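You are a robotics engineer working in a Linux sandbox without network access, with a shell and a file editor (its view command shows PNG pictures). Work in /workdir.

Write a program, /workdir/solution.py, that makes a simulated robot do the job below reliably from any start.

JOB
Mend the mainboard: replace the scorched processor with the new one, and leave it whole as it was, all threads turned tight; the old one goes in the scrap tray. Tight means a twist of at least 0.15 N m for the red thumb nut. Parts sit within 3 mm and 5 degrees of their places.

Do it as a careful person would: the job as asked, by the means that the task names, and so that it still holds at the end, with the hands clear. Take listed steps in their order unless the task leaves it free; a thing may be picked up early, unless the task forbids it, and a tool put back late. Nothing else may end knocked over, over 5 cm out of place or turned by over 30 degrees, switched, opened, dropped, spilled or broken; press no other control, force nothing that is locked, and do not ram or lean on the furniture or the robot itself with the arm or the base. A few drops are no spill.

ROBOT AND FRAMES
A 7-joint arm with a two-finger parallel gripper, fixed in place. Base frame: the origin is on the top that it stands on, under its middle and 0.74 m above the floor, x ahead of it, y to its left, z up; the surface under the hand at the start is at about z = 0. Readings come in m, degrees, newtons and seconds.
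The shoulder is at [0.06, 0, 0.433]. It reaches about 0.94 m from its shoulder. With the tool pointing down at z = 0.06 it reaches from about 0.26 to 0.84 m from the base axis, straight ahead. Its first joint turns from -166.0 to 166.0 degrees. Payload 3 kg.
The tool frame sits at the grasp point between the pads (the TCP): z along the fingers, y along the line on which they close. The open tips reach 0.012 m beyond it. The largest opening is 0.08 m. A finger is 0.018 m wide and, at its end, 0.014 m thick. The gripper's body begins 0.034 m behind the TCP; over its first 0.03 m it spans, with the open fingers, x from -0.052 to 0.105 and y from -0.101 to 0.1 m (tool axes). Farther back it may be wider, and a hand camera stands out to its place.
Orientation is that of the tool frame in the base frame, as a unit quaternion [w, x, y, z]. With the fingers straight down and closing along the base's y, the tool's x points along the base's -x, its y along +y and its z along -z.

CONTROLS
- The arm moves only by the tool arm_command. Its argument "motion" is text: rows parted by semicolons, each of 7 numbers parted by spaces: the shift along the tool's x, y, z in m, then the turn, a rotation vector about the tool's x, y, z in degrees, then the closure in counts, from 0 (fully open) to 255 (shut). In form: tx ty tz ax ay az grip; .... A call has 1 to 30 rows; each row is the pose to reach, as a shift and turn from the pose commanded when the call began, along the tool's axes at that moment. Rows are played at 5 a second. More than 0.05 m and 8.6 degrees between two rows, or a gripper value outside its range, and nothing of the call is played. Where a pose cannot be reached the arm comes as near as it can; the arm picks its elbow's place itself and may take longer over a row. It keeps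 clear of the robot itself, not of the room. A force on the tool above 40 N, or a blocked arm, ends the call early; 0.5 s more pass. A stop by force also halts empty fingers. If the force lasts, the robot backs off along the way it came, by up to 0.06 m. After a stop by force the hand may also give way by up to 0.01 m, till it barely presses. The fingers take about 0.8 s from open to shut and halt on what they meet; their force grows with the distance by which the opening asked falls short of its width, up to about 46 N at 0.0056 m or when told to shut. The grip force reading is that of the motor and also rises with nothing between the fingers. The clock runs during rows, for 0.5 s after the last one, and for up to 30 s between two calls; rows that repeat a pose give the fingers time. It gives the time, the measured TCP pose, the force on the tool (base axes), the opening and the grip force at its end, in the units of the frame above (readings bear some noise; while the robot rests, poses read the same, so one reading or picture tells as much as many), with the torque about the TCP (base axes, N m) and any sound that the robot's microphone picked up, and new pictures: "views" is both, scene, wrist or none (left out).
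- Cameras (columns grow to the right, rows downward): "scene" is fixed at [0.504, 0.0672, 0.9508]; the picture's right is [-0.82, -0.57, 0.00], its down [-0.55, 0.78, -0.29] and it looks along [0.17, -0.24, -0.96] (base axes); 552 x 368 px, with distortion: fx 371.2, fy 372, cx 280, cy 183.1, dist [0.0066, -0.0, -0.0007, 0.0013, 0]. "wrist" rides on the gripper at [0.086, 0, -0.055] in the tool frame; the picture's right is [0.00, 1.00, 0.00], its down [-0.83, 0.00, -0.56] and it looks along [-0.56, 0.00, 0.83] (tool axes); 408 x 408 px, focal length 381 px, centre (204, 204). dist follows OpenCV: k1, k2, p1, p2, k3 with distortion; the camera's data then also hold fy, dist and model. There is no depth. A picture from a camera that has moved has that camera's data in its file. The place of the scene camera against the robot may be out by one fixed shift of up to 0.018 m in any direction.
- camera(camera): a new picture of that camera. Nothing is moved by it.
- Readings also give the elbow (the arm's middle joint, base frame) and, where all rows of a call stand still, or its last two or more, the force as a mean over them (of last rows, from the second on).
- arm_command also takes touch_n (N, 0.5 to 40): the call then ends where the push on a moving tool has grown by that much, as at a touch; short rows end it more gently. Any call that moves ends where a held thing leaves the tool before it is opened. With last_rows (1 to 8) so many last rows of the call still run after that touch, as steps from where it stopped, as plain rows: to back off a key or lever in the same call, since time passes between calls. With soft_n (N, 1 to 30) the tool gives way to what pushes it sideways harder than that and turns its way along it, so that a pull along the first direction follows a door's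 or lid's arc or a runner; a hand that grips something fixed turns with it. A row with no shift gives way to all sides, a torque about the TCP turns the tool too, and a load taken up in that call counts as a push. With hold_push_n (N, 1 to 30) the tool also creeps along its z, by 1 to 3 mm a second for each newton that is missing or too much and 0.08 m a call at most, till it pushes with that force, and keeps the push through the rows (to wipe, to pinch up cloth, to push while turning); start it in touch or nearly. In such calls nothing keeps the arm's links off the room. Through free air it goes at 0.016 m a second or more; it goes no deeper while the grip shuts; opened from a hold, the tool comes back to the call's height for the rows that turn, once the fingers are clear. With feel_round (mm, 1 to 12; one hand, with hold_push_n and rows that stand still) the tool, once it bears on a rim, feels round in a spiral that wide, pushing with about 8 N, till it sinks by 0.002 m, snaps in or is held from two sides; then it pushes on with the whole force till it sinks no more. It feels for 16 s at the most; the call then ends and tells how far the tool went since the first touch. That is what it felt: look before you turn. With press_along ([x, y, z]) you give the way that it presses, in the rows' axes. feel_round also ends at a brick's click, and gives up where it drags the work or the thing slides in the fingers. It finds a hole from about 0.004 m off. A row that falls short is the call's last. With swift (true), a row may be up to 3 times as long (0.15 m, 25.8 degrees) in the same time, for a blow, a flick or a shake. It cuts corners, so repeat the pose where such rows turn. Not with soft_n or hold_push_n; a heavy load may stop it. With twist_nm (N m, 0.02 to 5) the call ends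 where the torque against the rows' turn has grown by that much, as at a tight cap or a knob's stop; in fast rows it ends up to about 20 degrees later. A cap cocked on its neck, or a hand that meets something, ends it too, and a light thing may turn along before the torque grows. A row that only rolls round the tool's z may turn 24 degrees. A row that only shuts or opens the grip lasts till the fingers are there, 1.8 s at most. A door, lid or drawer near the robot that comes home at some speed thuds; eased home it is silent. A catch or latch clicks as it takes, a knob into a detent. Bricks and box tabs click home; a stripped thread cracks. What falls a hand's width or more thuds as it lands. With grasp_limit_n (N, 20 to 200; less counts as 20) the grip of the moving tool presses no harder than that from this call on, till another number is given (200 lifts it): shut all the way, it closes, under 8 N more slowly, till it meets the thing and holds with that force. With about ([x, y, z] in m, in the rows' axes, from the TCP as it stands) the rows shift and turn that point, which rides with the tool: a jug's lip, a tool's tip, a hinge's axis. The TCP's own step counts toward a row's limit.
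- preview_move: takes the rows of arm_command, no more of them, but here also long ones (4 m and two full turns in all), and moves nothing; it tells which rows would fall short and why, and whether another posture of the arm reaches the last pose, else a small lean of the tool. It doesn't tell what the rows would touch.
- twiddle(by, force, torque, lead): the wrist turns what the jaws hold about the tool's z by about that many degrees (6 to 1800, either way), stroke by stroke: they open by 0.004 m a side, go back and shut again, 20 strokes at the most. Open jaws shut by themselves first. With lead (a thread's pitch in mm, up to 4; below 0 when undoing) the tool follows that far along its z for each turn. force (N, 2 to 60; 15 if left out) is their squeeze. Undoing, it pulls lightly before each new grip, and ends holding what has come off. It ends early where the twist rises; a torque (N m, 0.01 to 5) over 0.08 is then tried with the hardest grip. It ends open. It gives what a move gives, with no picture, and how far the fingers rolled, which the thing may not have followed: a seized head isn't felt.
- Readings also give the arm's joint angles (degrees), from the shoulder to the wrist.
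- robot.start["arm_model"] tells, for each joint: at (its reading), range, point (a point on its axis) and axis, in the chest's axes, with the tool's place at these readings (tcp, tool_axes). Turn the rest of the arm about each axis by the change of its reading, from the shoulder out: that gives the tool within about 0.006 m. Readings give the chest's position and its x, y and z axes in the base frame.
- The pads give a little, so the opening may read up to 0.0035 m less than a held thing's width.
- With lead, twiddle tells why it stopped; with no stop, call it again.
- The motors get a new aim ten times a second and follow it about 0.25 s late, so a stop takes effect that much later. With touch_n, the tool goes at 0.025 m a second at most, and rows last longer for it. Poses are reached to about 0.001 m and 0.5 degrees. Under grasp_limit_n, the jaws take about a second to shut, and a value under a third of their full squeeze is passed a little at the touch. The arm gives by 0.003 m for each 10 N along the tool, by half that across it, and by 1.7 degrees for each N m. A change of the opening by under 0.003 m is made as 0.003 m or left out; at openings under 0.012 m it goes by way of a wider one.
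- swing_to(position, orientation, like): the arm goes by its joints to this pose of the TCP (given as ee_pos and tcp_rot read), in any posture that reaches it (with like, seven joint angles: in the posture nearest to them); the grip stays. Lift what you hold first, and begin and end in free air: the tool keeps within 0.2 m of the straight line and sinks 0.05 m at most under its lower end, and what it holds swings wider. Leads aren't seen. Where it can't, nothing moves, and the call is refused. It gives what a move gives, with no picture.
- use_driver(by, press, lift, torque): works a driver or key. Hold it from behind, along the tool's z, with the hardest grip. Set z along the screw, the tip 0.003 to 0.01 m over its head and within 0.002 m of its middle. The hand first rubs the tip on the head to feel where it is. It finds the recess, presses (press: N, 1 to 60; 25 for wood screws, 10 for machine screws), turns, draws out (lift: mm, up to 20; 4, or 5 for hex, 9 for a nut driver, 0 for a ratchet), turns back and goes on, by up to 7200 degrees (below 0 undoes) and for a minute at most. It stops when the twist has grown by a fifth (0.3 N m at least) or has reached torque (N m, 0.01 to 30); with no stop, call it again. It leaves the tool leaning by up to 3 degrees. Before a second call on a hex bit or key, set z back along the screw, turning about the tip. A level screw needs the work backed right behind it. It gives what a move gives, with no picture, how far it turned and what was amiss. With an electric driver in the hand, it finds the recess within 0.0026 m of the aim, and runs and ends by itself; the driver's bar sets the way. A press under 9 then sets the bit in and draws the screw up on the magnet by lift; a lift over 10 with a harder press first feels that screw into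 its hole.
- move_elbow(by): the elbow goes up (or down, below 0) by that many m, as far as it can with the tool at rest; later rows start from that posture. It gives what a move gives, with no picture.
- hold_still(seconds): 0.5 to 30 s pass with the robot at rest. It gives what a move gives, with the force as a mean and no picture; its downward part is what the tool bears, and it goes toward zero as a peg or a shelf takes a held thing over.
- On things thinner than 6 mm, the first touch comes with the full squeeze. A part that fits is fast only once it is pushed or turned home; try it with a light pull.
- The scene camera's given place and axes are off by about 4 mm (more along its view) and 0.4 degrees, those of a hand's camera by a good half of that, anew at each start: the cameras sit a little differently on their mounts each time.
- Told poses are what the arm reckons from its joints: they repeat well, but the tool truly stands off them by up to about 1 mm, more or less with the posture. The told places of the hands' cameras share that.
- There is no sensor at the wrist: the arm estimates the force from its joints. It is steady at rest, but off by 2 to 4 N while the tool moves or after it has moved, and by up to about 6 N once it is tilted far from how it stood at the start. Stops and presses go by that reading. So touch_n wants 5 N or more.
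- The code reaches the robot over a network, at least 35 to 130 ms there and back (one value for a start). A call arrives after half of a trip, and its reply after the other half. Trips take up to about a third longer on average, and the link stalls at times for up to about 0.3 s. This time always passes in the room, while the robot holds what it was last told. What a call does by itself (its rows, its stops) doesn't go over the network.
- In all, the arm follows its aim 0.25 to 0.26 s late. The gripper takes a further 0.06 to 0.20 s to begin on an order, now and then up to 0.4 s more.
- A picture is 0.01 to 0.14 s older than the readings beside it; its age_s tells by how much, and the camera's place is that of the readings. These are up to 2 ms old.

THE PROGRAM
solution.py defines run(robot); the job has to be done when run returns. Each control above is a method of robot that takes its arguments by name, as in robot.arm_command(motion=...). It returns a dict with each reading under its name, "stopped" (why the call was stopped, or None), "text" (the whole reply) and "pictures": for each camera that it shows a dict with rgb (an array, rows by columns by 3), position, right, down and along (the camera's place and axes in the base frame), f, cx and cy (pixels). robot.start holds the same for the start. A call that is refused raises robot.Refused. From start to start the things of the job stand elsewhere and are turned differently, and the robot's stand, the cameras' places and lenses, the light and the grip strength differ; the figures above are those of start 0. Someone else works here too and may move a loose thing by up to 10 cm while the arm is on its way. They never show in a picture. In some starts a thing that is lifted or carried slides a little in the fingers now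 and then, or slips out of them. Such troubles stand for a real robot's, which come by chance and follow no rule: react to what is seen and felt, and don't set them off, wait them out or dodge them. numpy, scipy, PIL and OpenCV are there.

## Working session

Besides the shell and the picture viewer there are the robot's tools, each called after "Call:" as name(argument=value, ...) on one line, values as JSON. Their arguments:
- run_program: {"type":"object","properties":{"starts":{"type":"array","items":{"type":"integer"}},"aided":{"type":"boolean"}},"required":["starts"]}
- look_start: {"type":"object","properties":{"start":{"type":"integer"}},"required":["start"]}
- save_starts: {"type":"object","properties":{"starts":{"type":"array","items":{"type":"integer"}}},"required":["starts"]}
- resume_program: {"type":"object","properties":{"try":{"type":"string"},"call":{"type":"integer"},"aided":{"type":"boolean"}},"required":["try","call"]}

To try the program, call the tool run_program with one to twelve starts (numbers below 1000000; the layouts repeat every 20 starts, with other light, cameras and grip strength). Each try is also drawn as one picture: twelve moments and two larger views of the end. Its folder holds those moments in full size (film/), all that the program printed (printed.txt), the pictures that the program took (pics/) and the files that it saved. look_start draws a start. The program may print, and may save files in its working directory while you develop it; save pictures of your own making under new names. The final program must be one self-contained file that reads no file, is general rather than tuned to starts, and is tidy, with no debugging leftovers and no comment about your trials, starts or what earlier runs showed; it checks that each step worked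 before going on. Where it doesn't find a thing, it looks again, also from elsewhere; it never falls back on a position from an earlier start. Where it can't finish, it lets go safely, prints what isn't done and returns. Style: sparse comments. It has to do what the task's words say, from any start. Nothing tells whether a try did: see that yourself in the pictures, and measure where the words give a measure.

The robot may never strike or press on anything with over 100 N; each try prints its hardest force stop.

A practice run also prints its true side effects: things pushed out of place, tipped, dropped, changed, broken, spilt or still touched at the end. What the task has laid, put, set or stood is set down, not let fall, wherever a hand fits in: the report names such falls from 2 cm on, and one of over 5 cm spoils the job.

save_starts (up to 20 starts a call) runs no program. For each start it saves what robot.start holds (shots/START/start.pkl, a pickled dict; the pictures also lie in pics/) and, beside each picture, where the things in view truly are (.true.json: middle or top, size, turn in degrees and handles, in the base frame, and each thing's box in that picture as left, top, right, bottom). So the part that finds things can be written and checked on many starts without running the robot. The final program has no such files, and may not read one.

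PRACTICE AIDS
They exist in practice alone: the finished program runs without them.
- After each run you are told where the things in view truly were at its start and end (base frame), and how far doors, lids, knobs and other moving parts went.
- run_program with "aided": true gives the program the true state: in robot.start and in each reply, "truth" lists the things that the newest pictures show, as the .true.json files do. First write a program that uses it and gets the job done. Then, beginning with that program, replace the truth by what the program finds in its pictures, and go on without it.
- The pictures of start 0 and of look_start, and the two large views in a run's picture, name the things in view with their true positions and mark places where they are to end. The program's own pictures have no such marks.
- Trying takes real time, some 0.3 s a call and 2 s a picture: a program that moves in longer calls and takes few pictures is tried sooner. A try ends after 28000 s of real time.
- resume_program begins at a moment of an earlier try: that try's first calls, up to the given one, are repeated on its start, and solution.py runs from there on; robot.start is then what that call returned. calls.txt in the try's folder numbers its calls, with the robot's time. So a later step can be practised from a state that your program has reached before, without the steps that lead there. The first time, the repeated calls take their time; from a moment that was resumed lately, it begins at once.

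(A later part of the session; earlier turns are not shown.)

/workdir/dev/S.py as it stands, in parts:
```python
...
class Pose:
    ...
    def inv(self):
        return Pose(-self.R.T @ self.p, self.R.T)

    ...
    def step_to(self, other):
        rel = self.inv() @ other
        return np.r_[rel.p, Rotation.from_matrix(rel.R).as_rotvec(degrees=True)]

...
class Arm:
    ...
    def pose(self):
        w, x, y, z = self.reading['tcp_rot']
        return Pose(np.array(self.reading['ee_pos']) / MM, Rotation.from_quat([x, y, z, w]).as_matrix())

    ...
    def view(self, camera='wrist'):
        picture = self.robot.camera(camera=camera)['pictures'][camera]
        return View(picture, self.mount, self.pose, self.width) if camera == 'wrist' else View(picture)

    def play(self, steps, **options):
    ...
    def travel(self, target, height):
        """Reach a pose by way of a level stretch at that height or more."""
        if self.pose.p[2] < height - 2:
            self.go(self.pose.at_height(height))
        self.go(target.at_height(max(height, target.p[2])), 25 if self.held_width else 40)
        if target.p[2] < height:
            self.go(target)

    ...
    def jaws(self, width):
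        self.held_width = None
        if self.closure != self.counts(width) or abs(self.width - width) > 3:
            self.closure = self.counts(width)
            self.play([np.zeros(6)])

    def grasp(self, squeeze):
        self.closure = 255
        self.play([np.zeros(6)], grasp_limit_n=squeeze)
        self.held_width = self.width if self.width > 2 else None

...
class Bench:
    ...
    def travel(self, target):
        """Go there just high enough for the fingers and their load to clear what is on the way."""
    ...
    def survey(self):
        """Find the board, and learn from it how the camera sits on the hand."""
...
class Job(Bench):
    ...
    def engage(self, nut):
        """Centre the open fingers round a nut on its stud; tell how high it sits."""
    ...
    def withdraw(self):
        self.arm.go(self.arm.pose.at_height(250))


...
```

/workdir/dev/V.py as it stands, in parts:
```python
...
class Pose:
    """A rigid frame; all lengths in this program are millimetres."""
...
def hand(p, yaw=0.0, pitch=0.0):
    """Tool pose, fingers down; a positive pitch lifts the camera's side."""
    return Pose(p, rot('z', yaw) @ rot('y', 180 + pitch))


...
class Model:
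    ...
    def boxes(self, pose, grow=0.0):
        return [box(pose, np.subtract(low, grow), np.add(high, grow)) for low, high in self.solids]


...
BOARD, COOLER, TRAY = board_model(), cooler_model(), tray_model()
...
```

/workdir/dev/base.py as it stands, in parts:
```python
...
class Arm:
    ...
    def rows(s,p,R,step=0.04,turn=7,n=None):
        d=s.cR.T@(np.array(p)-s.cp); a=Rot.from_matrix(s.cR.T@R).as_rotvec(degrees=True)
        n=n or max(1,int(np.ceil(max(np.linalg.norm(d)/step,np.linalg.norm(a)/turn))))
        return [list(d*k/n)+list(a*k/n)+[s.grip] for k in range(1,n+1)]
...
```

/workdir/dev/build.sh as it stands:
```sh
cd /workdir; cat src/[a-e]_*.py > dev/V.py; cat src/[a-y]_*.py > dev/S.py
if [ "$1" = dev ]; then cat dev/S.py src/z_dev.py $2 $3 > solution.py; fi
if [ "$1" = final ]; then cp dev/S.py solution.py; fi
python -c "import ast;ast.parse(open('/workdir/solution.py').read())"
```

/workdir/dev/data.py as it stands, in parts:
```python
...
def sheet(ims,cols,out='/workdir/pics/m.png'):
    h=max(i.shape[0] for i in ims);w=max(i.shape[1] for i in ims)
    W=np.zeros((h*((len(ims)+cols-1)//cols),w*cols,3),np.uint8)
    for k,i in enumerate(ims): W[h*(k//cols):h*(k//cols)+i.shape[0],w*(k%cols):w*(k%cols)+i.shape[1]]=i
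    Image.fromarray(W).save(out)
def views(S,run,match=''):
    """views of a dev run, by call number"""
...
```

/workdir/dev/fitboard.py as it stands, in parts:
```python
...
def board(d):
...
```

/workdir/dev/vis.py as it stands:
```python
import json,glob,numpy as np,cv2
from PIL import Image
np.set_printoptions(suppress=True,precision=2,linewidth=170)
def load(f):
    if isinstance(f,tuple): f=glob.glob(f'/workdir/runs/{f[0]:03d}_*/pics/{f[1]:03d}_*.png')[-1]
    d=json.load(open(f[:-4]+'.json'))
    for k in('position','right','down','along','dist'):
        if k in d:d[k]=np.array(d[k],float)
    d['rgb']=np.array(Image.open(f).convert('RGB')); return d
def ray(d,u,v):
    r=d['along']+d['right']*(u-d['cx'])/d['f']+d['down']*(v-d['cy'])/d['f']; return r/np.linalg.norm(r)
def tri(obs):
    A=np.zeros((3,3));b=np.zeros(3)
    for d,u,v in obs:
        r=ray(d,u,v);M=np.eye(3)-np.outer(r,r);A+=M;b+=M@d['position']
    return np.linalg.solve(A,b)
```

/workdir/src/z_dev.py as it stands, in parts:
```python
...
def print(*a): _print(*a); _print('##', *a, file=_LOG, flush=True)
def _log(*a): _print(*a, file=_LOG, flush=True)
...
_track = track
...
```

```bash
cd /workdir/dev; cat > t8.py <<'E'
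import S
from S import *
from data import *
for run in ('011_start11','011_start3'):
    V=[v for v in views(S,run).values() if v.tool]
    r0=V[0].tool.inv()@V[0].told
    r=np.array([r0.step_to(v.tool.inv()@v.told) for v in V]); print(r0.p,r.mean(0),r.std(0)); print(r[:12])
E
python t8.py; cat ../runs/011_start3/pics/022_wrist.json; cat ../runs/011_start3/pics/000_wrist.json; python - <<'E'
import pickle
d=pickle.load(open('/workdir/shots/3/start.pkl','rb'))
print({k:v for k,v in d.items() if k not in('pictures','arm_model','truth')}); print({k:v for k,v in d['pictures']['wrist'].items() if k!='rgb'})
E
```

```text
[ 85.53   0.12 -53.99] [ 0.25  0.1   0.04  0.02 -0.11  0.03] [0.35 0.4  0.27 0.08 0.06 0.07]
[[ 0.    0.    0.    0.    0.    0.  ]
 [ 0.02 -0.66 -0.21 -0.03 -0.02 -0.03]
 [ 0.49 -0.01 -0.07  0.   -0.13  0.1 ]
 [-0.2   0.66  0.3   0.12 -0.07 -0.03]
 [-0.62 -0.12  0.02  0.01 -0.04  0.14]
 [ 0.31  0.36 -0.24  0.06 -0.03 -0.07]
 [ 0.35  0.17 -0.24  0.03 -0.01 -0.06]
 [ 0.51  0.14  0.32  0.   -0.09 -0.06]
 [ 0.36  0.53 -0.07  0.12 -0.07 -0.07]
 [ 0.32 -0.52 -0.57 -0.14 -0.16  0.08]
 [ 0.4  -0.01  0.01 -0.   -0.14  0.02]
 [ 0.2   0.14 -0.2   0.   -0.1  -0.04]]
[ 86.27  -0.15 -54.27] [-0.09  0.18  0.38  0.01  0.09  0.11] [0.45 0.38 0.23 0.07 0.06 0.08]
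[[ 0.    0.    0.    0.    0.    0.  ]
 [-0.13  0.18  0.37 -0.03  0.17  0.1 ]
 [-0.29  0.24  0.23  0.01  0.05  0.22]
 [ 0.58 -0.19  0.3   0.03  0.03  0.24]
 [ 0.92  0.56  0.52  0.07  0.07  0.28]
 [-0.62  0.3   0.51  0.1   0.15  0.04]
 [-0.11 -0.1   0.18 -0.04  0.08  0.08]
 [ 0.19 -0.07  0.31  0.08  0.13  0.09]
 [-0.17 -0.14  0.23 -0.    0.19  0.05]
 [-0.56  0.2   0.6   0.04 -0.    0.05]
 [-0.25  0.46  0.27  0.21  0.07  0.11]
 [-0.    0.05  0.57 -0.08 -0.01  0.07]]
{"position": [0.3944, -0.3, 0.1756], "right": [0.044, 0.999, 0.0075], "down": [0.8244, -0.0405, 0.5645], "along": [0.5642, -0.0187, -0.8254], "f": 381.2, "cx": 204.0, "cy": 204.0, "age_s": 0.027}{"position": [0.422, -0.0379, 0.3388], "right": [-0.0003, 1.0, -0.0006], "down": [0.8269, 0.0006, 0.5624], "along": [0.5624, -0.0003, -0.8269], "f": 381.2, "cx": 204.0, "cy": 204.0, "age_s": 0.051}{'stopped': None, 'text': 'time: 0.0\nee_pos: [0.5082, -0.0378, 0.2849]\ntcp_rot: [0.0, 0.0, 1.0, 0.0]\nforce: [0.0, 0.0, 0.0]\ntorque: [0.0, 0.0, 0.0]\nwidth: 0.08\ngripper_force: 0.0\njoint angles: [36.0, -3.5, -41.2, 146.3, -3.9, 36.4, -2.0]\nelbow: [0.127, -0.0191, 0.7518]\nchest position: [-0.0001, -0.0, 0.4332]\nchest axes: [[1.0, 0.0, 0.0], [0.0, 1.0, 0.0], [0.0, 0.0, 1.0]]', 'time': 0.0, 'ee_pos': [0.5082, -0.0378, 0.2849], 'tcp_rot': [0.0, 0.0, 1.0, 0.0], 'force': [0.0, 0.0, 0.0], 'torque': [0.0, 0.0, 0.0], 'width': 0.08, 'gripper_force': 0.0, 'joint angles': [36.0, -3.5, -41.2, 146.3, -3.9, 36.4, -2.0], 'elbow': [0.127, -0.0191, 0.7518], 'chest position': [-0.0001, -0.0, 0.4332], 'chest axes': [[1.0, 0.0, 0.0], [0.0, 1.0, 0.0], [0.0, 0.0, 1.0]]}
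{'position': array([ 0.422 , -0.0379,  0.3388]), 'right': array([-3.e-04,  1.e+00, -6.e-04]), 'down': array([8.269e-01, 6.000e-04, 5.624e-01]), 'along': array([ 5.624e-01, -3.000e-04, -8.269e-01]), 'f': 381.2, 'cx': 204.0, 'cy': 204.0, 'age_s': 0.051}
```

```bash
cd /workdir; cat > dev/x2.py <<'E'

def _run(robot):
    job = Job(Arm(robot)); a = job.arm; job.survey()
    base = job.board.pose @ hand((-50, 0, 100), 0)
    job.travel(base); out = {}
    cmd = np.zeros(3)
    def mv(tag, rows, **k):
        nonlocal cmd
        a.play([np.r_[r, 0, 0, 0] for r in rows], **k); cmd = cmd + rows[-1]
        v = a.view(); m = _track([v], BOARD, job.board.pose, (3, 3, 3, 0, 0, 0), job.boxes(job.board))
        cam = Pose([86, 0, -54.5], np.array([[0, -.8265, -.5628], [1, 0, 0], [0, -.5628, .8265]]))
        told = v.told @ cam.inv(); seen = job.board.pose @ m.pose.inv() @ told
        out.setdefault(tag, []).append(list(cmd) + list(base.step_to(a.pose)[:3]) + list(base.step_to(told)[:3]) + list(base.step_to(seen)[:3]))
    for i in range(3): mv('still', [np.zeros(3)] * 2)
    for ax in (0, 1):
        for d in [1] * 7 + [-1] * 7: mv(f'creep{ax}', [np.eye(3)[ax] * 0.25 * d])
    rng = np.random.default_rng(0)
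    for i in range(6):
        for tag in ('fast', 'hold'):
            away = np.r_[rng.normal(0, 12, 2), -20]
            a.play([np.r_[away, 0, 0, 0]]); cmd = cmd + away
            mv(tag, [-away] * (1 if tag == 'fast' else 4))
    _json.dump(out, open('out.json', 'w'))
    nut = job.nuts[0]; job.engage(nut)
    def tq(tag):
        T = [a.reading['torque'][2]]
        for s in (0.5, 0.5, 0.5, 0.5, 2, 2): T.append(robot.r.hold_still(seconds=s)['torque'][2]); robot.n += 1
        _log('   >>', tag, T, a.reading['gripper_force'])
    for sq in (200, 30, 200):
        a.grasp(sq); tq('gripped')
        a.play([np.r_[0, 0, 0, 0, 0, 3 * k] for k in range(1, 7)]); tq('wound')
        a.jaws(30); tq('open')
    _log(a.reading['text'][:900]); _log(robot.r.hold_still(seconds=1)['text'][:900])
    job.withdraw()
E
sh dev/build.sh dev dev/x2.py
```

```text
(no output)
```

Call:
run_program(starts=[3,11])

```text
start 3: the program ran to its end; ended at 203 s after 187 calls; force stops 0; side effects: none; picture: runs/013_start3/film.png
truly, at the start (base frame, m): processor middle [0.625, -0.135, 0.018], turned 180.0 degrees; finned cooler middle [0.53, -0.303, 0.04], turned -180.0 degrees; red thumb nut middle [0.58, -0.303, 0.051], turned -180.0 degrees; red thumb nut middle [0.48, -0.303, 0.051], turned -180.0 degrees; scrap tray top [0.503, -0.105, 0.004], turned -178.0 degrees; scrap tray middle [0.503, -0.105, 0.011], turned -178.0 degrees; chip stand middle [0.625, -0.135, 0.008], turned 180.0 degrees; mainboard middle [0.53, -0.295, 0.02], turned -180.0 degrees; white triac carton middle [0.735, -0.17, 0.009], turned -90.0 degrees; cartridge fuse middle [0.27, -0.169, 0.011], turned -180.0 degrees; fuse rest middle [0.27, -0.19, 0.005], turned 180.0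 degrees; cartridge fuse middle [0.27, -0.213, 0.011], turned -180.0 degrees; orange fuse carton middle [0.735, -0.3, 0.009], turned -90.0 degrees
truly, at the end (base frame, m): processor middle [0.625, -0.135, 0.018], turned 180.0 degrees; finned cooler middle [0.53, -0.303, 0.04], turned -180.0 degrees; red thumb nut middle [0.58, -0.303, 0.051], turned -180.0 degrees; red thumb nut middle [0.48, -0.304, 0.051], turned -180.0 degrees; scrap tray top [0.503, -0.105, 0.004], turned -178.0 degrees; mainboard middle [0.53, -0.295, 0.02], turned -180.0 degrees; scrap tray middle [0.503, -0.105, 0.011], turned -178.0 degrees; cartridge fuse middle [0.27, -0.213, 0.011], turned -180.0 degrees; chip stand middle [0.625, -0.135, 0.008], turned 180.0 degrees; leaflet middle [0.56, -0.589, 0.133], turned 180.0 degrees; fuse rest middle [0.27, -0.19, 0.005], turned 180.0 degrees; cartridge fuse middle [0.27, -0.169, 0.011], turned -180.0 degrees; orange fuse carton middle [0.735, -0.3, 0.009], turned -90.0 degrees; dimmer cover middle [0.197, -0.395, 0.041], turned 180.0 degrees; white triac carton middle [0.735, -0.17, 0.009], turned -90.0 degrees; ring choke middle [0.2, -0.225, 0.007], turned -180.0 degrees
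truly, parts that move: blue mailer right inner wall turns from 90 (shut) to 0 (open) degrees: 0 at the start, 0 to 0 on the way, 0 at the end; blue mailer right wall top turns from 90 (shut) to 0 (open) degrees: 0 at the start, 0 to 0 on the way, 0 at the end; blue mailer right back ear turns from 90 (shut) to 0 (open) degrees: 0 at the start, 0 to 0 on the way, 0 at the end

start 11: the program ran to its end; ended at 188 s after 187 calls; force stops 0; side effects: none; picture: runs/013_start11/film.png
truly, at the start (base frame, m): processor middle [0.725, -0.185, 0.018], turned 180.0 degrees; finned cooler middle [0.63, -0.353, 0.04], turned -180.0 degrees; red thumb nut middle [0.68, -0.353, 0.051], turned -180.0 degrees; red thumb nut middle [0.58, -0.353, 0.051], turned -180.0 degrees; scorched processor middle [0.63, -0.353, 0.024], turned 180.0 degrees; scrap tray top [0.523, -0.178, 0.004], turned 167.0 degrees; orange relay middle [0.235, -0.327, 0.014], turned 180.0 degrees; dimmer cover middle [0.297, -0.445, 0.041], turned 180.0 degrees; triac module middle [0.235, -0.275, 0.017], turned 180.0 degrees; dimmer chassis middle [0.065, -0.306, 0.029], turned 180.0 degrees; screw rack middle [0.065, -0.447, 0.006], turned 180.0 degrees; cross screwdriver middle [0.065, -0.5, 0.015], turned -180.0 degrees; triac module middle [0.235, -0.215, 0.017], turned 180.0 degrees; ring choke middle [0.3, -0.275, 0.007], turned -180.0 degrees; leaflet middle [0.065, -0.639, 0.133], turned 180.0 degrees; ring choke middle [0.3, -0.215, 0.007], turned -180.0 degrees
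truly, at the end (base frame, m): processor middle [0.725, -0.185, 0.018], turned 180.0 degrees; finned cooler middle [0.63, -0.353, 0.04], turned 180.0 degrees; red thumb nut middle [0.68, -0.353, 0.051], turned 180.0 degrees; red thumb nut middle [0.58, -0.353, 0.051], turned 180.0 degrees; scrap tray top [0.523, -0.178, 0.004], turned 167.0 degrees; mainboard middle [0.63, -0.345, 0.02], turned 180.0 degrees; scrap tray middle [0.523, -0.178, 0.011], turned 167.0 degrees; chip stand middle [0.725, -0.185, 0.008], turned 180.0 degrees; leaflet middle [0.66, -0.639, 0.133], turned 180.0 degrees; fuse rest middle [0.37, -0.24, 0.005], turned 180.0 degrees; cartridge fuse middle [0.37, -0.219, 0.011], turned -180.0 degrees; orange fuse carton middle [0.835, -0.35, 0.009], turned -90.0 degrees; dimmer cover middle [0.297, -0.445, 0.041], turned 180.0 degrees; white triac carton middle [0.835, -0.22, 0.009], turned -90.0 degrees; ring choke middle [0.3, -0.215, 0.007], turned -180.0 degrees; triac module middle [0.235, -0.215, 0.017], turned 180.0 degrees
truly, parts that move: blue mailer right inner wall turns from 90 (shut) to 0 (open) degrees: 0 at the start, 0 to 0 on the way, 0 at the end
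```

```bash
cd /workdir; grep -h ">>" runs/013_*/log.txt; tail -22 runs/013_start3/log.txt | cut -c1-150 | head -21| tail -11; python - <<'E'
import json,numpy as np
np.set_printoptions(suppress=True,precision=2,linewidth=170)
for s in (3,11):
    o=json.load(open(f'runs/013_start{s}/out.json'))
    for k,v in o.items():
        v=np.array(v); c=v[:,:3]
        print(s,k,'read-cmd',(v[:,3:6]-c).mean(0),(v[:,3:6]-c).std(0),'told-cmd',(v[:,6:9]-c).std(0),'seen-cmd',(v[:,9:]-c).mean(0),(v[:,9:]-c).std(0),'seen-told',(v[:,9:]-v[:,6:9]).std(0),'seen-read',(v[:,9:]-v[:,3:6]).std(0))
    v=np.array(o['creep1']); print(v[:,1::3].T)
E
```

```text
   >> gripped [0.06, 0.06, 0.08, 0.05, 0.06, 0.06, 0.06] 41.9
   >> wound [0.2, 0.04, 0.03, 0.02, 0.02, 0.01, -0.01] 42.0
   >> open [-0.05, -0.06, -0.04, -0.04, -0.04, -0.04, -0.04] 0.0
   >> gripped [-0.04, -0.05, -0.04, -0.04, -0.05, -0.06, -0.05] 23.9
   >> wound [0.07, 0.01, 0.0, 0.0, 0.0, 0.01, 0.01] 24.6
   >> open [-0.07, -0.07, -0.06, -0.07, -0.07, -0.06, -0.07] 0.1
   >> gripped [-0.06, -0.07, -0.07, -0.07, -0.07, -0.07, -0.08] 42.2
   >> wound [0.25, 0.21, 0.19, 0.16, 0.14, 0.15, 0.15] 41.7
   >> open [0.1, 0.11, 0.09, 0.1, 0.11, 0.11, 0.11] 0.1
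   >> gripped [0.4, 0.39, 0.39, 0.4, 0.39, 0.39, 0.39] 40.9
   >> wound [0.31, 0.42, 0.37, 0.4, 0.38, 0.39, 0.39] 40.8
   >> open [0.22, 0.2, 0.21, 0.21, 0.21, 0.21, 0.2] 0.1
   >> gripped [0.21, 0.21, 0.22, 0.21, 0.21, 0.22, 0.21] 23.3
   >> wound [0.3, 0.27, 0.26, 0.26, 0.25, 0.25, 0.25] 23.8
   >> open [0.21, 0.21, 0.21, 0.21, 0.2, 0.21, 0.21] 0.1
   >> gripped [0.2, 0.21, 0.22, 0.21, 0.21, 0.2, 0.21] 41.2
   >> wound [0.38, 0.29, 0.32, 0.31, 0.3, 0.3, 0.23] 41.2
   >> open [0.18, 0.18, 0.18, 0.18, 0.18, 0.19, 0.19] 0.1
ee_pos: [0.479, -0.304, 0.0677]
tcp_rot: [-0.001, 0.472, 0.882, 0.0]
force: [-0.8, 0.6, -0.3]
mean force: [-0.71, 0.62, -0.41]
torque: [-0.16, -0.07, 0.19]
width: 0.0307
gripper_force: 0.1
joint angles: [-10.4, 41.8, -19.8, 125.4, 42.8, 19.6, -10.3]
elbow: [0.319, -0.0758, 0.617]
chest position: [-0.0001, -0.0, 0.4332]
chest axes: [[1.0, 0.0, 0.0], [0.0, 1.0, 0.0], [0.0, 0.0, 1.0]]
3 still read-cmd [ 0.07  0.21 -0.09] [0.   0.05 0.  ] told-cmd [0. 0. 0.] seen-cmd [ 0.36 -0.17  0.59] [0.01 0.   0.01] seen-told [0.01 0.   0.01] seen-read [0.01 0.05 0.01]
3 creep0 read-cmd [ 0.35 -0.23  0.18] [0.43 0.25 0.12] told-cmd [0.39 0.25 0.06] seen-cmd [ 0.47 -0.45  0.67] [0.38 0.25 0.05] seen-told [0.08 0.07 0.08] seen-read [0.08 0.09 0.09]
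3 creep1 read-cmd [ 0.24 -0.36  0.29] [0.07 0.45 0.05] told-cmd [0.09 0.42 0.03] seen-cmd [ 0.54 -0.59  0.78] [0.13 0.44 0.05] seen-told [0.12 0.05 0.06] seen-read [0.15 0.07 0.06]
3 fast read-cmd [ 0.22 -0.06  0.16] [0.26 0.33 0.3 ] told-cmd [0.24 0.27 0.22] seen-cmd [ 0.69 -0.35  0.7 ] [0.24 0.25 0.29] seen-told [0.08 0.09 0.14] seen-read [0.09 0.18 0.19]
3 hold read-cmd [0.35 0.11 0.44] [0.23 0.29 0.29] told-cmd [0.11 0.23 0.17] seen-cmd [ 0.66 -0.21  0.98] [0.15 0.17 0.19] seen-told [0.1  0.1  0.12] seen-read [0.13 0.16 0.12]
[[ 0.25  0.5   0.75  1.    1.25  1.5   1.75  1.5   1.25  1.    0.75  0.5   0.25  0.  ]
 [ 0.04  0.04  0.04  0.04  0.04  1.14  0.94  0.94  0.94  0.94  0.94  0.94  0.04  0.14]
 [ 0.12  0.12  0.12  0.12  0.12  0.86  0.85  0.85  0.85  0.85  0.85  0.85  0.14  0.14]
 [-0.16 -0.15 -0.12 -0.15 -0.15  0.73  0.68  0.69  0.69  0.68  0.7   0.68 -0.03 -0.06]]
11 still read-cmd [-0.22 -0.25  0.1 ] [0.   0.   0.05] told-cmd [0. 0. 0.] seen-cmd [-0.84  0.01  0.48] [0.01 0.   0.01] seen-told [0.01 0.   0.01] seen-read [0.01 0.   0.03]
11 creep0 read-cmd [-0.13 -0.08  0.06] [0.24 0.41 0.11] told-cmd [0.31 0.35 0.06] seen-cmd [-0.79  0.3   0.61] [0.26 0.34 0.07] seen-told [0.11 0.14 0.05] seen-read [0.09 0.08 0.08]
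11 creep1 read-cmd [-0.06 -0.3   0.52] [0.41 0.34 0.12] told-cmd [0.33 0.36 0.13] seen-cmd [-0.6   0.09  0.92] [0.35 0.34 0.09] seen-told [0.06 0.08 0.17] seen-read [0.09 0.06 0.05]
11 fast read-cmd [0.   0.43 0.03] [0.35 0.25 0.22] told-cmd [0.36 0.26 0.2 ] seen-cmd [-0.59  0.76  0.52] [0.35 0.22 0.26] seen-told [0.05 0.13 0.14] seen-read [0.06 0.08 0.08]
11 hold read-cmd [0.12 0.27 0.05] [0.24 0.11 0.31] told-cmd [0.22 0.31 0.29] seen-cmd [-0.5   0.6   0.47] [0.18 0.2  0.3 ] seen-told [0.09 0.16 0.15] seen-read [0.09 0.12 0.06]
[[ 0.25  0.5   0.75  1.    1.25  1.5   1.75  1.5   1.25  1.    0.75  0.5   0.25  0.  ]
 [-0.35  0.65  0.45  0.35  0.45  1.05  1.05  1.05  1.05  1.05  0.25  0.25  0.35  0.35]
 [ 0.26  0.91  0.83  0.83  0.83  1.72  1.72  1.72  1.72  1.72  0.84  0.94  0.94  0.94]
 [ 0.05  0.94  0.76  0.74  0.75  1.5   1.5   1.47  1.49  1.49  0.63  0.7   0.73  0.72]]
```

```bash
cd /workdir/dev; cat > t6.py <<'E'
import S
from S import *
from data import *
A=views(S,'011_start11');B=views(S,'011_start3')
a=[n for n,v in A.items() if 'scrap_old>pick' in v.name or 'fit_new>pick>locate>view' in v.name]
sheet([B[n].rgb.astype(np.uint8) for n in (149,162,173,183,206,136)]+[A[n].rgb.astype(np.uint8) for n in a[:2]],4)
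E
python t6.py
```

```text
(no output)
```

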